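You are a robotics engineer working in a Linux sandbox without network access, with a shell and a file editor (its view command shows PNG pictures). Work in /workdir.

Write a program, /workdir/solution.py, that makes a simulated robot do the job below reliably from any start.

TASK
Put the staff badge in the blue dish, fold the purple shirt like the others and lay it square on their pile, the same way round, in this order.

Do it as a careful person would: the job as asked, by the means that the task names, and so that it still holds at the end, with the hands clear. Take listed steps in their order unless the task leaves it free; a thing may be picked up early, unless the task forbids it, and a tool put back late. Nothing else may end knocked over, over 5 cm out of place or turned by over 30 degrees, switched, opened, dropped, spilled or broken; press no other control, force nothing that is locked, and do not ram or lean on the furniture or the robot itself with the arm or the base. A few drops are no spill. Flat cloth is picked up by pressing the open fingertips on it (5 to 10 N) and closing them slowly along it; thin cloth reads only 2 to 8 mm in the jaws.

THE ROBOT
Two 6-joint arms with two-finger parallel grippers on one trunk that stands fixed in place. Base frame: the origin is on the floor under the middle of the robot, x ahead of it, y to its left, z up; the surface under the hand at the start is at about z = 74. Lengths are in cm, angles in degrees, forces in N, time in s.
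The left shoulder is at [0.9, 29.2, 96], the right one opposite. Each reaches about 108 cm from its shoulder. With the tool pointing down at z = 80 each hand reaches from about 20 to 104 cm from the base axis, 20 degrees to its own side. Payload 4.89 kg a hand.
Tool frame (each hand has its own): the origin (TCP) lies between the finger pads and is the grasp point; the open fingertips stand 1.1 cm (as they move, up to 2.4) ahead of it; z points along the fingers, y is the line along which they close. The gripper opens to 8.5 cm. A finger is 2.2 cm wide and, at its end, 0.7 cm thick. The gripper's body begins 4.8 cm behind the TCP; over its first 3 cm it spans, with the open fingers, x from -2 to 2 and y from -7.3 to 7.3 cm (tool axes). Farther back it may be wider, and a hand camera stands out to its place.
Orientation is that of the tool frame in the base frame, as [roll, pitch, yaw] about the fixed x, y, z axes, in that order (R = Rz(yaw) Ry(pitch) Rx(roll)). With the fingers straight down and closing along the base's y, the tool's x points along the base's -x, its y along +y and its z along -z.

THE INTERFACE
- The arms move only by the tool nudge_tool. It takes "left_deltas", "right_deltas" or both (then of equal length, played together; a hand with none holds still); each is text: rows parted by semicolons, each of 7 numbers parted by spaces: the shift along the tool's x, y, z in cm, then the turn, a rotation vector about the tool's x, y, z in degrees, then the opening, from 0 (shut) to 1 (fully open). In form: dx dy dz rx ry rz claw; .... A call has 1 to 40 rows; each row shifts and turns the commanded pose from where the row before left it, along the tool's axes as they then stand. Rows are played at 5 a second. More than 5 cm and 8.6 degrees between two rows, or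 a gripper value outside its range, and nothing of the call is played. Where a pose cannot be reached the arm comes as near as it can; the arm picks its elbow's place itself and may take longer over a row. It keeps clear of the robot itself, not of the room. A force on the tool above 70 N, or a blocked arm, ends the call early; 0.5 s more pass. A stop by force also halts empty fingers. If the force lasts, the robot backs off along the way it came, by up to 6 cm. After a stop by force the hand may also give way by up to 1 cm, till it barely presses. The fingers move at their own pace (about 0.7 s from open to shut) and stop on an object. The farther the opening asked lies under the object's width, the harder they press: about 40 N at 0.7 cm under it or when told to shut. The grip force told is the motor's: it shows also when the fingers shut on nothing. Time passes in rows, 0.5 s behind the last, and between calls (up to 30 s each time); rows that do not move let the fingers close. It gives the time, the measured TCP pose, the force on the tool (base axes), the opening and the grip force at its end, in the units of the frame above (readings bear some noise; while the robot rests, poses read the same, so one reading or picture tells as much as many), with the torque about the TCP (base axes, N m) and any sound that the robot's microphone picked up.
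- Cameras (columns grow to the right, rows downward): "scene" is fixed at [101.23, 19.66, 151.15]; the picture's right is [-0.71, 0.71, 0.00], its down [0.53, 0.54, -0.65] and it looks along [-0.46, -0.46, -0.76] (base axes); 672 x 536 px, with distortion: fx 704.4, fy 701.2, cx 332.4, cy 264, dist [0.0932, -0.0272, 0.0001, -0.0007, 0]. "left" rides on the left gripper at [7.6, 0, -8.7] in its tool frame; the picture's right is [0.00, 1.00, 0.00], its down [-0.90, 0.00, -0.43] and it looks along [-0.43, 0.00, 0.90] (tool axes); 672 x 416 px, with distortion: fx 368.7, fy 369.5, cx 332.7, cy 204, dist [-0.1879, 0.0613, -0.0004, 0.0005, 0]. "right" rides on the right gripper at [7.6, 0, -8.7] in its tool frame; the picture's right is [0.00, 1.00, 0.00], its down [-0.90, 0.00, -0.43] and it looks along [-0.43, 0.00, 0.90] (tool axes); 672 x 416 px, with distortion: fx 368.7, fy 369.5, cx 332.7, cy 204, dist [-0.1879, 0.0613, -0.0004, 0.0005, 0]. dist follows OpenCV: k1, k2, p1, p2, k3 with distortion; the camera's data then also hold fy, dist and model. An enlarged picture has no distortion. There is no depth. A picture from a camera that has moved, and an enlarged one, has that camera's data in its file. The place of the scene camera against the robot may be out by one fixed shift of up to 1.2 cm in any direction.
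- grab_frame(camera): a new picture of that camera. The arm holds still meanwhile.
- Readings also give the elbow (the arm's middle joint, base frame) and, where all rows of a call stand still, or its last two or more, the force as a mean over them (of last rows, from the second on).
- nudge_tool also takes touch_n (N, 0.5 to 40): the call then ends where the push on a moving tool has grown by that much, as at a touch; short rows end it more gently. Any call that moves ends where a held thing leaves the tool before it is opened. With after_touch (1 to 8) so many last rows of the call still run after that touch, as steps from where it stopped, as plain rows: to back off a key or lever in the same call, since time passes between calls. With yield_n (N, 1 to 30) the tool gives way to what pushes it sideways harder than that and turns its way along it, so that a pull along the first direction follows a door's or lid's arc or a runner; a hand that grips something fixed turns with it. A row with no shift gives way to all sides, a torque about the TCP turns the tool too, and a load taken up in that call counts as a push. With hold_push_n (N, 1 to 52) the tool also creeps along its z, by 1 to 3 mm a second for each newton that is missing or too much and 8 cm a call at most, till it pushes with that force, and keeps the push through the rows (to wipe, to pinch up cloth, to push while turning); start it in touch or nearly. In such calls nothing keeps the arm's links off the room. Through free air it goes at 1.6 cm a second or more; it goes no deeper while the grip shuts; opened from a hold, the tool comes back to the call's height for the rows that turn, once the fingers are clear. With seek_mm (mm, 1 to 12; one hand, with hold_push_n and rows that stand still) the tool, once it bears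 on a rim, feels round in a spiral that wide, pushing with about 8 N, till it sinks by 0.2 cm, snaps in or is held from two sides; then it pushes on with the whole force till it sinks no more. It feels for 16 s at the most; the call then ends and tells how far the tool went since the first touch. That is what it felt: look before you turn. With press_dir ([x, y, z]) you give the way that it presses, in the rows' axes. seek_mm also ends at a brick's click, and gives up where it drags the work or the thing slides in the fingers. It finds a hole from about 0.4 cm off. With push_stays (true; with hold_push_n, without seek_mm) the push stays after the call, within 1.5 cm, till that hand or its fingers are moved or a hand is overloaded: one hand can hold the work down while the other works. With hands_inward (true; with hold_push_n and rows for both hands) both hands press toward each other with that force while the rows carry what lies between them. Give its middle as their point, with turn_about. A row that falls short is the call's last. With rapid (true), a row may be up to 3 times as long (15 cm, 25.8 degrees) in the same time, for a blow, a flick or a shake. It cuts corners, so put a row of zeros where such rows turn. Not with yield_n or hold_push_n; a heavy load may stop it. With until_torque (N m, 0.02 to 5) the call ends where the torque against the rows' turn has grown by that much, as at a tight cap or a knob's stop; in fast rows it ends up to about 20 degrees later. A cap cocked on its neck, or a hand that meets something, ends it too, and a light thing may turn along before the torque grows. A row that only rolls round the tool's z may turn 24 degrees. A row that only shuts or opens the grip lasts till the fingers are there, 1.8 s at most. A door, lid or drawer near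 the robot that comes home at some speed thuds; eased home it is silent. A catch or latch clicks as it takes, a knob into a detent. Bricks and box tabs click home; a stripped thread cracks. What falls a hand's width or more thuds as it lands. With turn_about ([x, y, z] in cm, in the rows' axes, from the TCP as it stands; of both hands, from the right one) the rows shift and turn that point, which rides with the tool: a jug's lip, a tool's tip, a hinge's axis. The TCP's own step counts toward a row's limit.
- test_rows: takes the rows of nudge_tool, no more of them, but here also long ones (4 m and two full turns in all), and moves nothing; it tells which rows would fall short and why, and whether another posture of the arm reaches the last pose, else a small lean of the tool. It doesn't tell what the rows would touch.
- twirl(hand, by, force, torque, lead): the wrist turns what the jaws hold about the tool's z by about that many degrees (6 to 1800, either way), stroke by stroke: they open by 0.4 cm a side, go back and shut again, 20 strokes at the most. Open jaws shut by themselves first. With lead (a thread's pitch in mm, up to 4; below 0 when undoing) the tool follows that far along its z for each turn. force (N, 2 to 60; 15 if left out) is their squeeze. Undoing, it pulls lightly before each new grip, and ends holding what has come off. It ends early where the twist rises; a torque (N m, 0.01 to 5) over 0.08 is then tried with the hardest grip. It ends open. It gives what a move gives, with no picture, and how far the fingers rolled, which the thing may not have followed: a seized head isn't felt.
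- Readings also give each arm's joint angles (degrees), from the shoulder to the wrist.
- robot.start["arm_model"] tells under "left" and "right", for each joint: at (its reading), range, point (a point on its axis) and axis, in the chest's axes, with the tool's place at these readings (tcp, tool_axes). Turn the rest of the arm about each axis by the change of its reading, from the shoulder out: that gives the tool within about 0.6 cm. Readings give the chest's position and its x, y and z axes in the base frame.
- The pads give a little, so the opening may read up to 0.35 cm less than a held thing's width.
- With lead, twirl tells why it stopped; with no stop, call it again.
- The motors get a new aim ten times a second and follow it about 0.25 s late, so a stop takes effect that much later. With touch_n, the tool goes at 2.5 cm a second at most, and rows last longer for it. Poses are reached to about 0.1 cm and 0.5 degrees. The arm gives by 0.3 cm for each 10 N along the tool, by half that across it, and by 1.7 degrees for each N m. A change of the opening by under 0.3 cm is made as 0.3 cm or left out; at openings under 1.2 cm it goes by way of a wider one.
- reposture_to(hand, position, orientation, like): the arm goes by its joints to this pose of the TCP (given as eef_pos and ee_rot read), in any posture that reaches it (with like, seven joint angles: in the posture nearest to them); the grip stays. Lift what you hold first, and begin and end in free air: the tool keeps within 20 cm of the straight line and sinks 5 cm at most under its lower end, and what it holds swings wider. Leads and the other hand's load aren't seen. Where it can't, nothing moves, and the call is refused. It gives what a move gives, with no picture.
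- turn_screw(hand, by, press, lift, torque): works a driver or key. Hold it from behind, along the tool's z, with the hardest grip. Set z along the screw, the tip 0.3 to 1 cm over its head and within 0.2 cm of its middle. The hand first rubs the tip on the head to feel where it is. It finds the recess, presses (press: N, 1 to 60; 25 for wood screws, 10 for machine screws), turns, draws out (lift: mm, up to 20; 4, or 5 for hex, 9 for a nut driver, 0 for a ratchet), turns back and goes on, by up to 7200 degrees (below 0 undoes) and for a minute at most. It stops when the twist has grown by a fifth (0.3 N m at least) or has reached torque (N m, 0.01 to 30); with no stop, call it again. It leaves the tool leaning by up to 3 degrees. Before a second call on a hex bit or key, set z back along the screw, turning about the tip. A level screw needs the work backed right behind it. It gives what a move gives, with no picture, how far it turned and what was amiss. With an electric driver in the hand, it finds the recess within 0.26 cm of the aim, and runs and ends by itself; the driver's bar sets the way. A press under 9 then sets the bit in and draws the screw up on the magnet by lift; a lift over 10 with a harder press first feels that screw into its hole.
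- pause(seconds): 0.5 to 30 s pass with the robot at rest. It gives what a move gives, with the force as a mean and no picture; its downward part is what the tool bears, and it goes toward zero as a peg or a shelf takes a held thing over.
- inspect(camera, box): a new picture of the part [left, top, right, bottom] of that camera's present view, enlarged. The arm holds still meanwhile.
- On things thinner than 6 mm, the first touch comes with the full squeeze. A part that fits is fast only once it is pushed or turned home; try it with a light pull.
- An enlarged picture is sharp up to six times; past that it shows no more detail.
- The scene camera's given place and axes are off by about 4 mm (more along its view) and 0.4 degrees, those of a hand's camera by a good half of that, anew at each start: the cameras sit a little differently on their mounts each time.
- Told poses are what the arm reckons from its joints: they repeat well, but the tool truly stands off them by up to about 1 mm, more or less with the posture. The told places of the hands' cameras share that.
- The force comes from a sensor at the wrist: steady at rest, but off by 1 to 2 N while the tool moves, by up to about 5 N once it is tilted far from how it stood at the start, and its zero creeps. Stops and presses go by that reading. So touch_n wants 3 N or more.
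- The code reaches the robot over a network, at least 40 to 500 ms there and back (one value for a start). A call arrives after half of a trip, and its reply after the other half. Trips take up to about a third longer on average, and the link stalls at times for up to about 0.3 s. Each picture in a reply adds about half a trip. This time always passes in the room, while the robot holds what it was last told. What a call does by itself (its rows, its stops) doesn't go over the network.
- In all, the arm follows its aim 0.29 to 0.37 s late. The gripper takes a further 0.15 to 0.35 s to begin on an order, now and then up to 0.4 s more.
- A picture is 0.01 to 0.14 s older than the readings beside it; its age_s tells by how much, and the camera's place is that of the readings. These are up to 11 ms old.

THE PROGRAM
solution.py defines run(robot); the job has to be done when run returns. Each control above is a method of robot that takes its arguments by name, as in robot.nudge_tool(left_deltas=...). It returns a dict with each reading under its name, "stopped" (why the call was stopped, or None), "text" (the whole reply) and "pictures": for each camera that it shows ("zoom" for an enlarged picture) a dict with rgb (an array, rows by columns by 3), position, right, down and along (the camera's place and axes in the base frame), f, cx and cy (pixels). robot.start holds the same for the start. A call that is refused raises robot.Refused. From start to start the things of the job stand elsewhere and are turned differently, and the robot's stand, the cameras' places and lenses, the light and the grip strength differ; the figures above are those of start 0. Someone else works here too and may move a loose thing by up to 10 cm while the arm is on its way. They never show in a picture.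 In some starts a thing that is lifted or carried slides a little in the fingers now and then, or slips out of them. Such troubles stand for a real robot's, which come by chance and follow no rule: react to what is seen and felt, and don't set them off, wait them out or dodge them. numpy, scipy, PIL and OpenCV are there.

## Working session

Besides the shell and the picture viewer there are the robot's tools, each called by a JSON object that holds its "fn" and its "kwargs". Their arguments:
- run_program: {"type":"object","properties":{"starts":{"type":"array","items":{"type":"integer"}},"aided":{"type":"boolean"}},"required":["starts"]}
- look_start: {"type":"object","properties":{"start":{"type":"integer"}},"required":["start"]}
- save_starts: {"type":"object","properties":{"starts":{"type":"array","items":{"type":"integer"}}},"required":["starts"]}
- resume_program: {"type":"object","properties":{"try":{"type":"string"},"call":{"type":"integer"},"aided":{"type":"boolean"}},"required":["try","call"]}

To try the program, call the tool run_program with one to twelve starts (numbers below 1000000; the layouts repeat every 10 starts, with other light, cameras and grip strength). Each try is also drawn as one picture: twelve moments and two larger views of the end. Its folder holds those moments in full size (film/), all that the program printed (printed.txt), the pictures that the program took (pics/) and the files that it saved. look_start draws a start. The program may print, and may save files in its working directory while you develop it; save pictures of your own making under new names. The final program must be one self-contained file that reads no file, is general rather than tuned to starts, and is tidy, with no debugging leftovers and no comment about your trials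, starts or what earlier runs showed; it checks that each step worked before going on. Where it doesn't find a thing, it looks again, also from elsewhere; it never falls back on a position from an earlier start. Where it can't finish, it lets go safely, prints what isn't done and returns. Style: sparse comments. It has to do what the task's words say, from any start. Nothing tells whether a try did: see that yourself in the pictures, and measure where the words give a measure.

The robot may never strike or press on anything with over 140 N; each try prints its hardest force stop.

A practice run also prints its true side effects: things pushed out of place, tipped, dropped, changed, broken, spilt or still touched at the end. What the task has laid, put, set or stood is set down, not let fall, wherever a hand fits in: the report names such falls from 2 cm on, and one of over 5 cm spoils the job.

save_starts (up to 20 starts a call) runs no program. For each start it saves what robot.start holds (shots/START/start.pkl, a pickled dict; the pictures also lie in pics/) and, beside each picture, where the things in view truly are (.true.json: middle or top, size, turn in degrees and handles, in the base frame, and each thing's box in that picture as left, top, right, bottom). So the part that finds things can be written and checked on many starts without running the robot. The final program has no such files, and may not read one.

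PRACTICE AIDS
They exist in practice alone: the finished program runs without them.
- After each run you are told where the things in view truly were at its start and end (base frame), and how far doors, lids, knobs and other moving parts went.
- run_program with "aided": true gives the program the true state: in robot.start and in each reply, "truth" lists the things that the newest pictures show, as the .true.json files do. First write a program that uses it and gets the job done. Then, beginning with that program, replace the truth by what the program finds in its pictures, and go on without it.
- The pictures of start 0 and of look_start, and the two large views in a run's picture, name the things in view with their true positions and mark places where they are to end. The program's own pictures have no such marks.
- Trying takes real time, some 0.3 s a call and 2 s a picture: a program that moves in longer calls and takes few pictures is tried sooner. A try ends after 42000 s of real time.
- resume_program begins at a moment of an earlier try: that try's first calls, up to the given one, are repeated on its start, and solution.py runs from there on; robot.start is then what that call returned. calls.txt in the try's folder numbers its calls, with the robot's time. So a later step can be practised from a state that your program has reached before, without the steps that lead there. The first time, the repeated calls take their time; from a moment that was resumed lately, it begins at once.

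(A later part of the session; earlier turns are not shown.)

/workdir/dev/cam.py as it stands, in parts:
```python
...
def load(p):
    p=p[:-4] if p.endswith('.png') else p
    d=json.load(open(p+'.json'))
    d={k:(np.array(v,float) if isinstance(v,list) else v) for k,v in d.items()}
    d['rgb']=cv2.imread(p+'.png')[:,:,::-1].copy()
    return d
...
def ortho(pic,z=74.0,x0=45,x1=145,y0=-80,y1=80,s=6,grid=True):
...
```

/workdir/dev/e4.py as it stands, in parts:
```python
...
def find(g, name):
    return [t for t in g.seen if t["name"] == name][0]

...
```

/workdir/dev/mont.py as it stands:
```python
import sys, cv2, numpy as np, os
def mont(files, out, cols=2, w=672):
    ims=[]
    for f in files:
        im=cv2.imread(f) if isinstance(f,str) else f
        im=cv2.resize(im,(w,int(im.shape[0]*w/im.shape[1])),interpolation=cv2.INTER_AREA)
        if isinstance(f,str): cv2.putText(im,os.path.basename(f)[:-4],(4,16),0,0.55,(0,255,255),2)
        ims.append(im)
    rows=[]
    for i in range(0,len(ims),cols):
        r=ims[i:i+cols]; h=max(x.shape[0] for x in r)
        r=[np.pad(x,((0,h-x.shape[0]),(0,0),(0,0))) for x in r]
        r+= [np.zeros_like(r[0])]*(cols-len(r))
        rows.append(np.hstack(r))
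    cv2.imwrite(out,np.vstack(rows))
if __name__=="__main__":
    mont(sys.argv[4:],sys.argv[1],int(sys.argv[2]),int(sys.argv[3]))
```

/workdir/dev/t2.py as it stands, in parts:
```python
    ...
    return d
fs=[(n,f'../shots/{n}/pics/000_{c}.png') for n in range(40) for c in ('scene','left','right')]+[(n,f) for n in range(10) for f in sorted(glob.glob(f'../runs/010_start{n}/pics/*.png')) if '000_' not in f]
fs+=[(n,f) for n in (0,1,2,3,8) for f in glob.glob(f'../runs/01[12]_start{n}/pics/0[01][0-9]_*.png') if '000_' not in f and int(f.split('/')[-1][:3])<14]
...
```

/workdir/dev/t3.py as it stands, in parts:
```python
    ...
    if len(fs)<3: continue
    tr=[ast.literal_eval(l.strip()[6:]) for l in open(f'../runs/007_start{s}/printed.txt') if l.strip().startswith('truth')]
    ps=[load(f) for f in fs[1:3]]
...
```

View /workdir/tmp/m1.png

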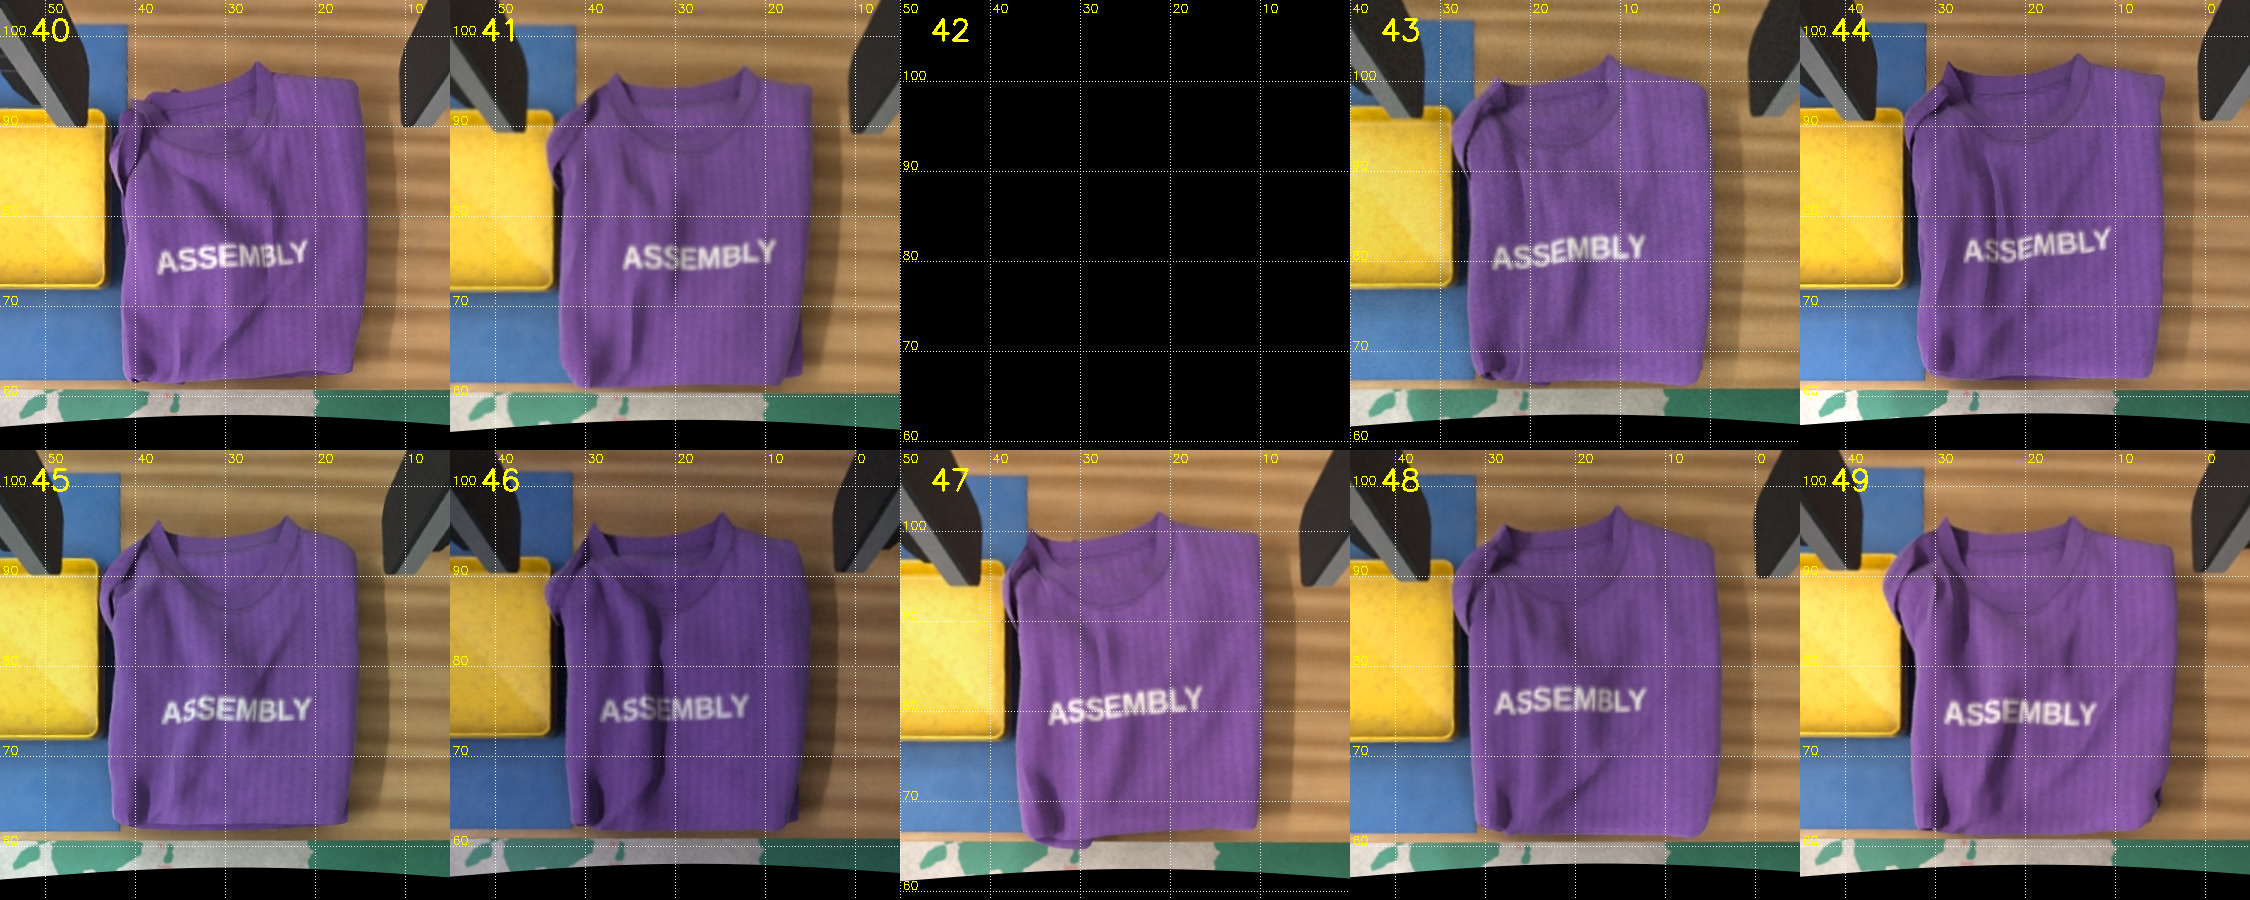

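View /workdir/tmp/m2.png

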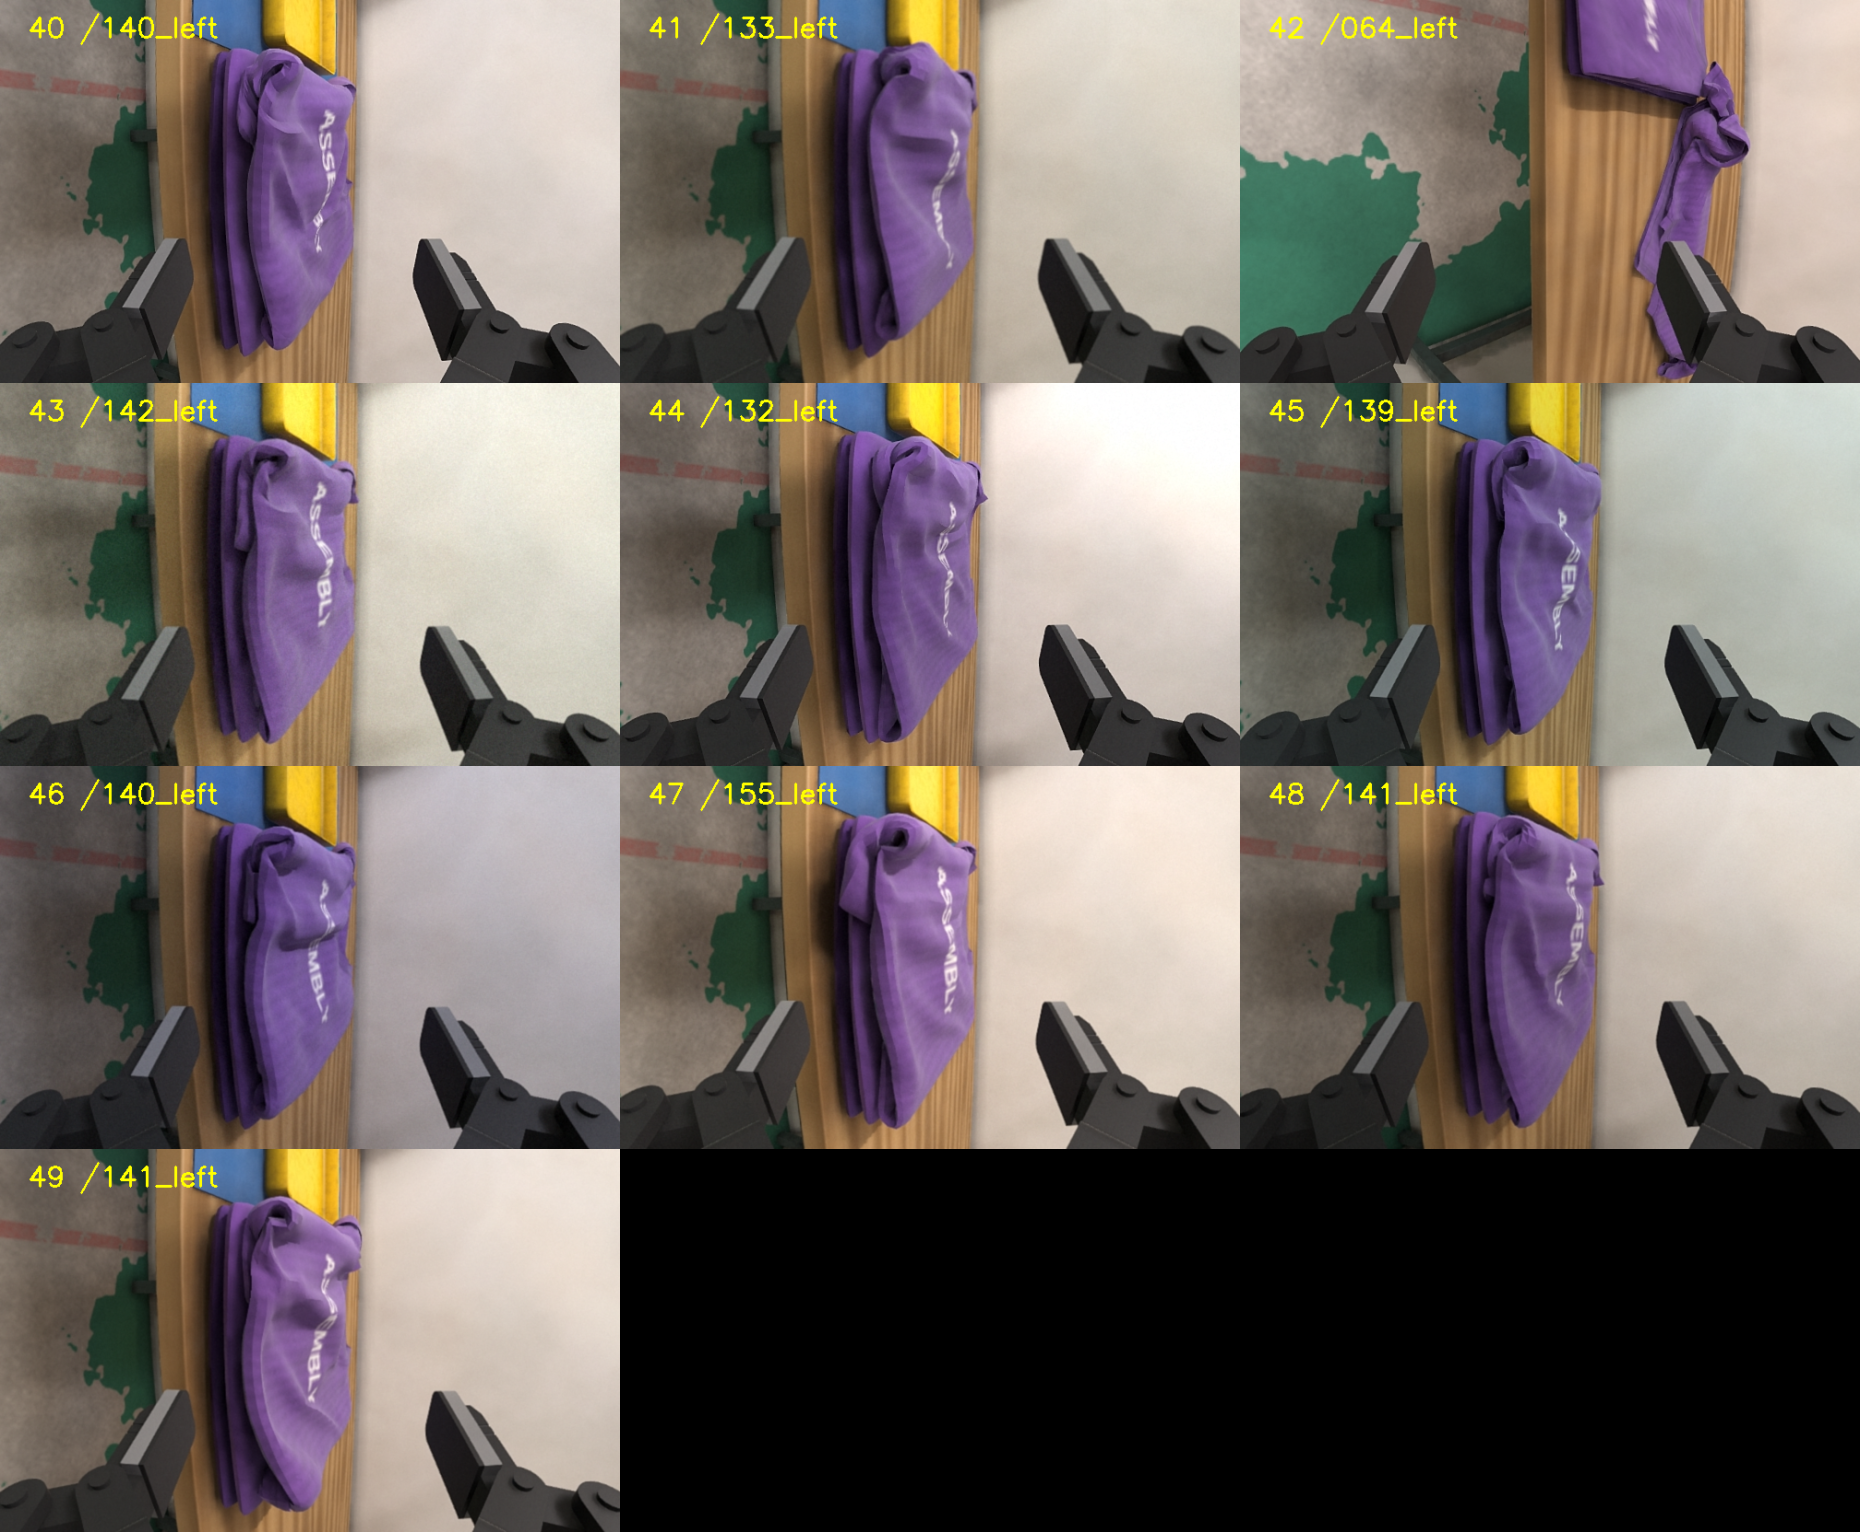

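```bash
cd /workdir/dev; python3 - <<'E'
import glob,re,cv2
from cam import *
from mont import mont
A,B=[],[]
for d in sorted(glob.glob('../runs/020_*')):
    fs=sorted(glob.glob(d+'/pics/*.png'))
    k=''.join(f.split('_')[-1][0] for f in fs)
    i=k.find('ssslr')+2
    if i<2: continue
    t=open(d+'/printed.txt').read(); lane=float(re.search(r'lane (\S+)',t)[1]); e=float(re.search(r'survey \S+ (\S+)',t)[1])
    a=cv2.rotate(cv2.imread(fs[i+1]),cv2.ROTATE_90_COUNTERCLOCKWISE)
    cv2.putText(a,d[-2:],(30,40),0,1,(0,255,255),2)
    A.append(a)
    a=ortho(load(fs[i+2]),75,e-8,e+34,lane-28,lane+36,9)[:,:,::-1].copy()
    cv2.putText(a,d[-2:]+' %.1f'%lane,(30,40),0,1,(0,255,255),2)
    B.append(a)
mont(A,'../tmp/m1.png',5,400)
mont(B,'../tmp/m2.png',3,600)
E
```

```text
(no output)
```

View /workdir/tmp/m1.png

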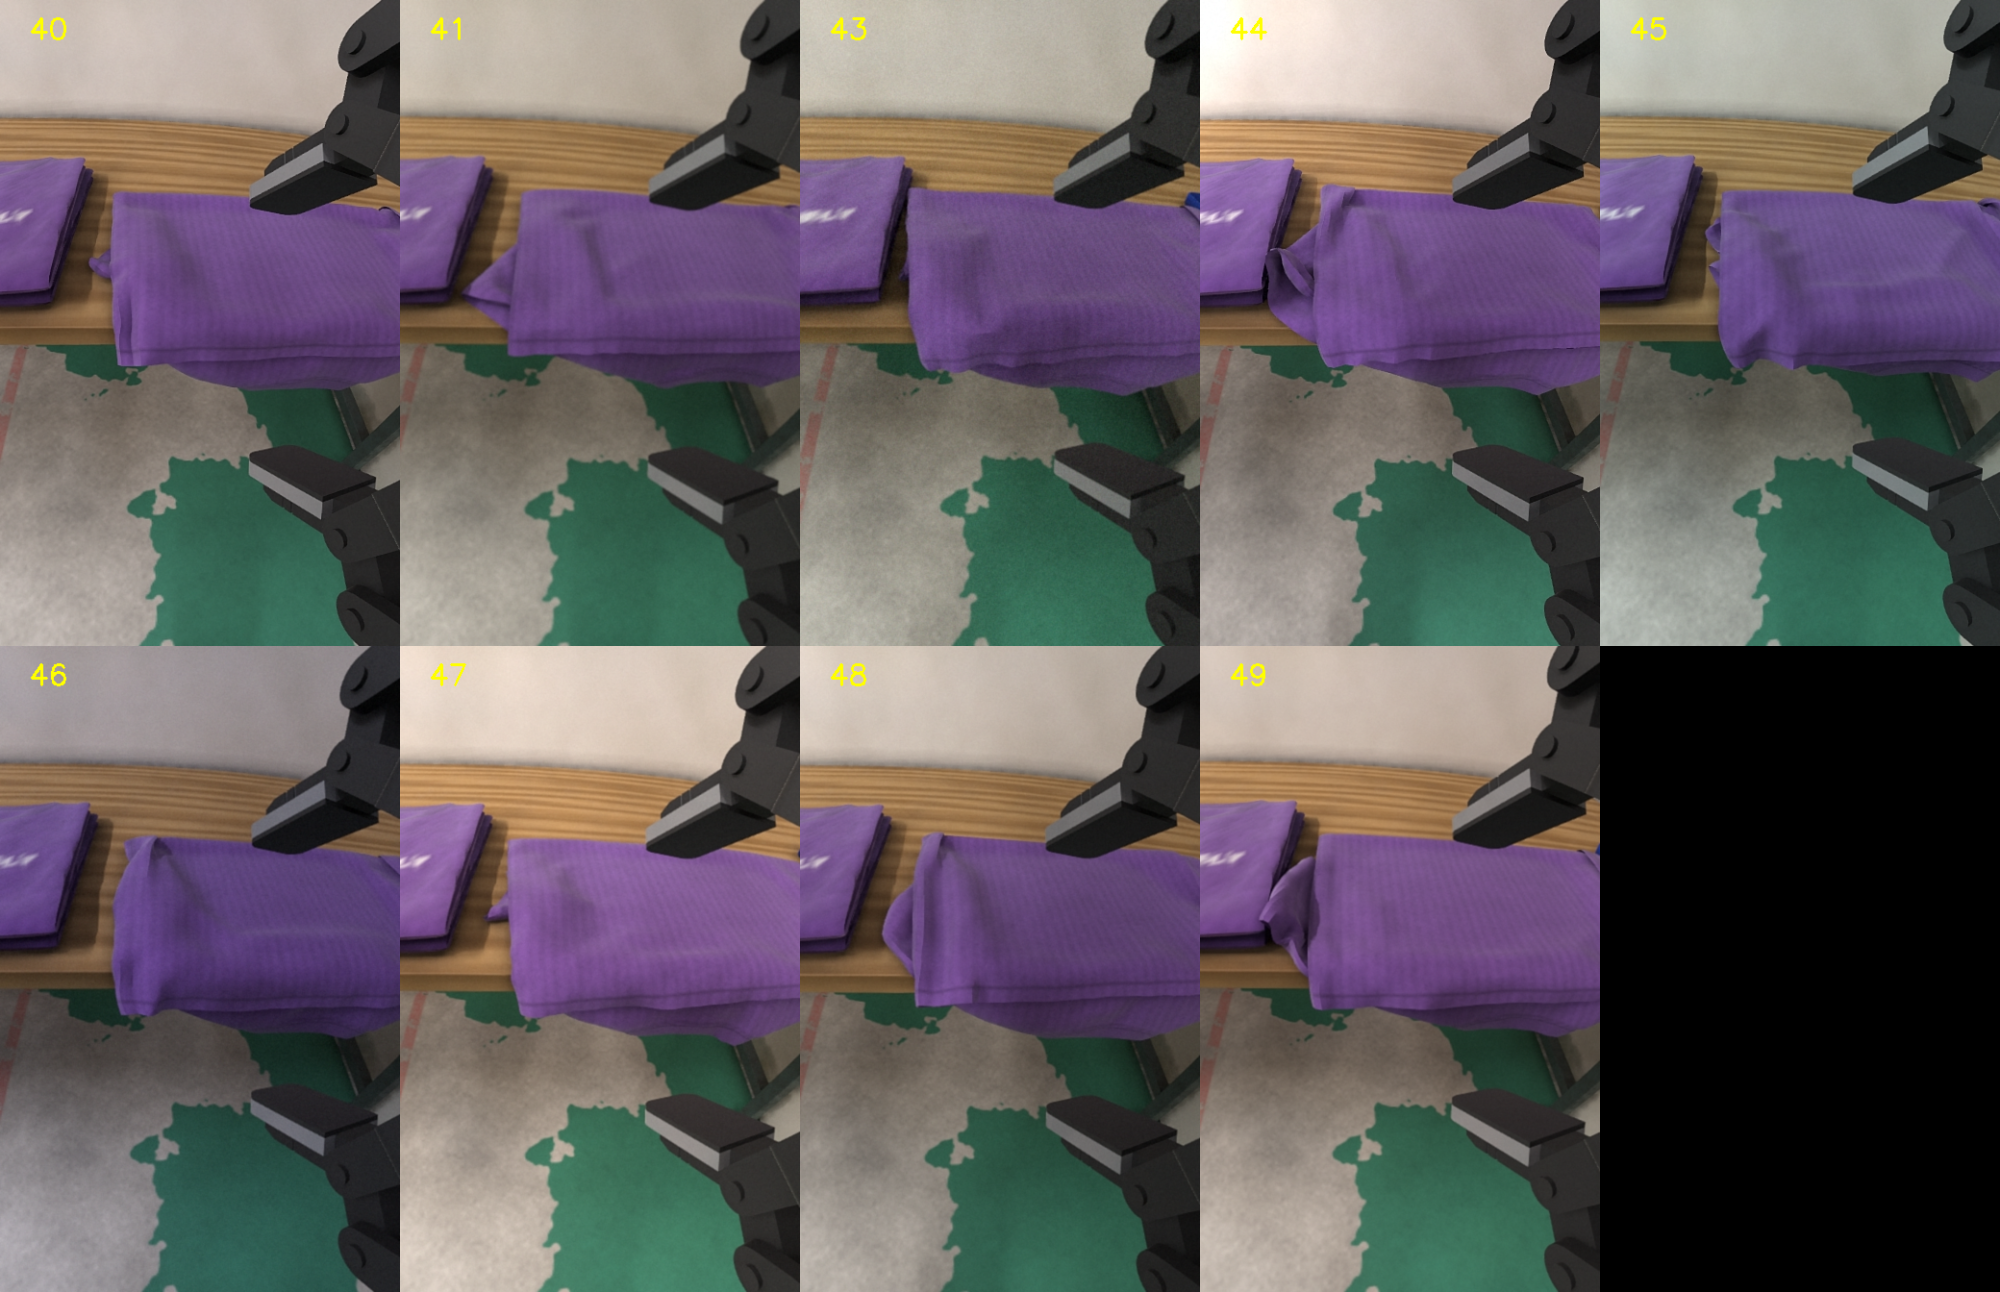

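View /workdir/tmp/m2.png

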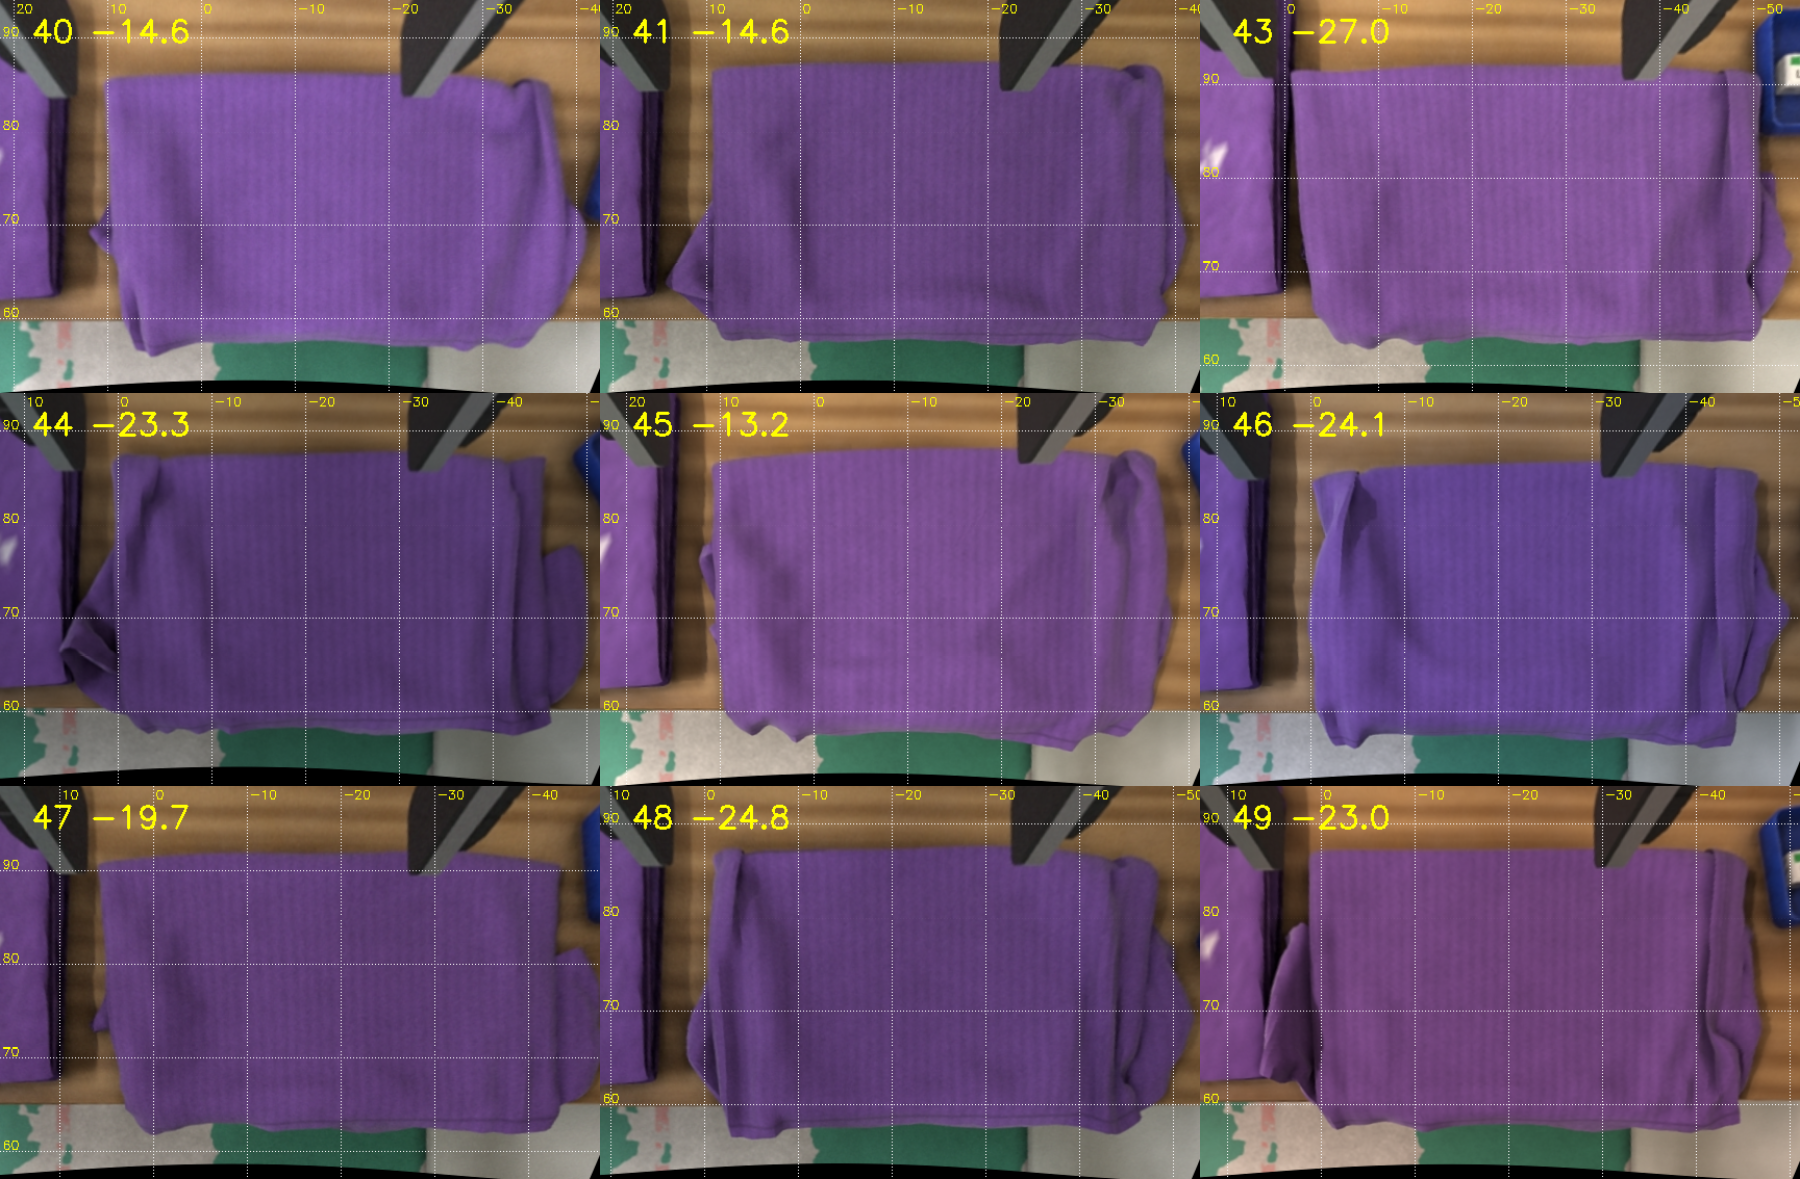

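```bash
cd /workdir/dev; python3 - <<'E'
import glob,re
import numpy as np
R=[]
for d in sorted(glob.glob('../runs/01[89]_*')+glob.glob('../runs/020_*')):
    t=open(d+'/printed.txt').read()
    h=re.findall(r'hem \{left:\((\S+) (\S+)\), right:\((\S+) (\S+)\)',t)
    if not h or 'hem laid' not in t: continue
    h=list(map(float,h[-1])); lane=float(re.search(r'lane (\S+)',t)[1])
    out=[]
    for k in ('hem hang','edge contact','hem laid'):
        m=re.search(k+r'.*\n.*true own \(\((\S+) (\S+) (\S+)\) \((\S+) (\S+) (\S+)\).*neck \((\S+) (\S+) (\S+)\)',t)
        out.append((round(float(m[8])-lane,1),float(m[9])) if m else (np.nan,np.nan))
    print(d[8:], 'diff %.1f mean %.1f'%(h[1]-h[3],(h[1]+h[3])/2), out, re.findall(r' rim (\S+ \S+)',t))
    R.append((h[1]-h[3],out[0][0],out[2][0]))
R=np.array(R)
for c in (1,2):
    ok=np.isfinite(R[:,c]); p=np.polyfit(R[ok,0],R[ok,c],1); print(p, np.std(R[ok,c]-np.polyval(p,R[ok,0])), np.std(R[ok,c]))
E
cat chk5.py
```

```text
018_start0 diff 0.5 mean 5.8 [(1.5, 80.4), (nan, nan), (0.9, 64.1)] ['24.4 24.6']
018_start1 diff -0.8 mean 5.7 [(-0.4, 80.5), (nan, nan), (-0.2, 64.3)] ['24.0 25.6']
018_start3 diff -1.5 mean 5.3 [(-0.2, 78.9), (nan, nan), (-0.7, 62.7)] ['24.2 25.5']
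018_start5 diff 1.0 mean 5.8 [(2.2, 80.3), (nan, nan), (1.8, 64.2)] ['24.8 24.8']
018_start6 diff 3.0 mean 3.6 [(1.1, 74.6), (nan, nan), (1.1, 74.6)] ['25.6 35.3']
018_start7 diff 0.2 mean 5.7 [(2.6, 79.7), (nan, nan), (2.2, 63.3)] ['24.5 24.3']
018_start9 diff 0.0 mean 6.3 [(1.6, 80.3), (nan, nan), (1.1, 63.4)] ['25.4 25.1']
019_start40 diff 1.5 mean 4.5 [(1.8, 78.4), (nan, nan), (1.6, 67.2)] ['25.5 30.1']
019_start41 diff -0.7 mean 4.0 [(1.1, 76.9), (nan, nan), (0.8, 64.6)] ['24.2 28.5']
019_start42 diff 0.0 mean 4.1 [(0.4, 77.8), (nan, nan), (0.1, 66.4)] ['24.8 29.8']
019_start43 diff 0.7 mean 4.4 [(2.1, 78.1), (nan, nan), (2.0, 65.8)] ['24.2 29.0']
019_start44 diff 2.0 mean 2.8 [(2.1, 76.8), (nan, nan), (1.6, 67.3)] ['25.0 30.5']
019_start45 diff 1.0 mean 4.6 [(1.3, 78.7), (nan, nan), (1.2, 65.6)] ['24.2 28.6']
019_start46 diff 0.0 mean 2.3 [(0.5, 76.6), (nan, nan), (0.1, 65.4)] ['23.1 28.6']
019_start47 diff 1.7 mean 3.0 [(2.8, 76.5), (nan, nan), (2.9, 65.2)] ['22.4 28.8']
019_start48 diff 0.8 mean 3.7 [(1.1, 77.0), (nan, nan), (1.4, 64.0)] ['22.8 28.0']
019_start49 diff 0.5 mean 3.0 [(1.9, 77.0), (nan, nan), (1.5, 66.5)] ['23.4 30.3']
019_start51 diff 0.0 mean 3.8 [(2.6, 76.8), (nan, nan), (2.4, 65.0)] ['24.5 29.5']
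019_start53 diff 0.0 mean 4.3 [(1.8, 78.9), (nan, nan), (1.4, 66.0)] ['24.7 28.3']
020_start40 diff -0.3 mean 2.5 [(0.3, 76.2), (0.6, 66.3), (0.9, 64.6)] ['24.5 25.8']
020_start41 diff -1.5 mean 5.3 [(-0.6, 78.8), (-1.1, 66.7), (-1.3, 66.2)] ['23.8 26.8']
020_start43 diff 1.0 mean 4.3 [(2.9, 77.7), (3.3, 66.2), (3.0, 64.9)] ['25.2 26.5']
020_start44 diff 1.7 mean 3.0 [(2.7, 76.8), (2.4, 66.9), (2.3, 65.5)] ['23.8 27.3']
020_start45 diff -1.0 mean 2.3 [(-1.4, 77.1), (-1.6, 67.9), (-1.8, 67.6)] ['23.8 27.5']
020_start46 diff 0.0 mean 2.1 [(0.7, 76.0), (0.7, 66.7), (0.5, 65.1)] ['23.6 26.3']
020_start47 diff 2.0 mean 4.3 [(2.2, 78.2), (2.1, 66.7), (2.1, 65.4)] ['25.2 26.5']
020_start48 diff 0.3 mean 2.5 [(1.4, 75.6), (1.3, 66.4), (1.3, 65.0)] ['23.5 27.1']
020_start49 diff -0.5 mean 2.5 [(0.6, 76.3), (0.2, 67.0), (-0.1, 66.2)] ['24.2 26.8']
[0.68521996 1.02683745] 0.8129181410018829 1.0939245487543219
[0.7573319  0.76124821] 0.8260289677171548 1.1562331079847177
import sys, glob, numpy as np, io, contextlib
from fake import Fake
G={}; exec(open('/workdir/solution.py').read(),G); globals().update({k:v for k,v in G.items() if k!='load'})
show=[int(a) for a in sys.argv[1:] if a[0]!='-']
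for num in (show or list(G['VARIANT'])):
    n=num%10; G['NUM']=num
    f=Fake(n); o=f.off
    class T(Dev):
        check=True
        def survey(s):
            s.table=74; s.edge=59.9+o[0]; s.wall=-58.5+o[1]; s.pile_top=77.2; s.pile=Box(vec(78.95,28.9)+o,35.1,27.25,1.4,.9); s.heap=vec(84.8,-19.6)+o
            s.width_wanted, s.length_wanted = s.pile.short + 1.3, s.pile.long + 1.3
            s.beside_pile = s.pile.mid[1] - s.pile.short / 2 - 0.7
            s.go({h:s.lookout(h) for h in HANDS}); f.floor=3.4; return [1]
        def pick_shirt(s):
            f.floor=.3
            s.go({"right": (s.pos["right"] + vec(0, 6, 6),)},{"right": s.overhead("right", s.heap[0] - 3, max(s.heap[1] + 8, s.wall + 26))})
            s.go({"left": s.watch("left", 30)})
            return s.pinch({"right": (vec(77.5,-9.5)+o, down())})
        def hem_corners(s,hands):
            Dev.hem_corners(s,hands); s.k=getattr(s,'k',0)+1
            return {h:(s.lane+SIDE[h]*20,4.5 if s.k>1 else 7.5) for h in hands}
        def save(s): pass
        def outline(s,pic,far):
            v=TopView(pic, s.table + 1, ((s.edge - 1, far), (s.lane - 9, s.beside_pile - 1.2))); s.kk=getattr(s,'kk',0)+1
            m=(v.x<s.fold+0.2)&(v.y<s.lane+(24.5 if s.kk==1 else 14.3))
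            if s.kk==2: m|=(abs(v.x-s.edge-3)<1)&(v.y<s.lane+19)
            return v,m,np.where(m,v.y,s.lane).max(1)
        def overhang(s,*a): return 4.5
        def note(s,*a):
            Dev.note(s,*a); print('      q', *(fmt(posture(h,s.pos[h],s.rot[h])[0]) +' z'+fmt(s.rot[h][:,2]*10)+' y'+fmt(s.rot[h][:,1]*10) for h in HANDS))
    b,d=f.things['staff badge'],f.things['dish']
    B=Box(vec(*b['centre'][:2]),5.6,3.4,b['yaw'],1); D=Box(vec(*d['top'][:2]),12,9,(d['yaw']+180)%180-90,1)
    def fb(pic,z,box,plain=False):
        if abs(z-75.3)<.01: return B._replace(mid=D.mid,yaw=D.yaw+90)
        return B if z<76 else None
    G['find_badge']=fb; G['find_dish']=lambda *a:D
    G['hanging_ends']=lambda *a:[End(vec(64,-15,100),5,-80),End(vec(74,-4,107),5,(-68,-92)[n%2])]
    G['Dev']=T
    buf=io.StringIO()
    with contextlib.redirect_stdout(buf): G['run'](f)
    L=buf.getvalue().split('\n')
    print(num,round(f.t),); print('\n'.join(l for l in L if 'WARN' in l or 'TROUBLE' in l))
    if show: print('\n'.join(l[:170] for l in L[-44:]))
```

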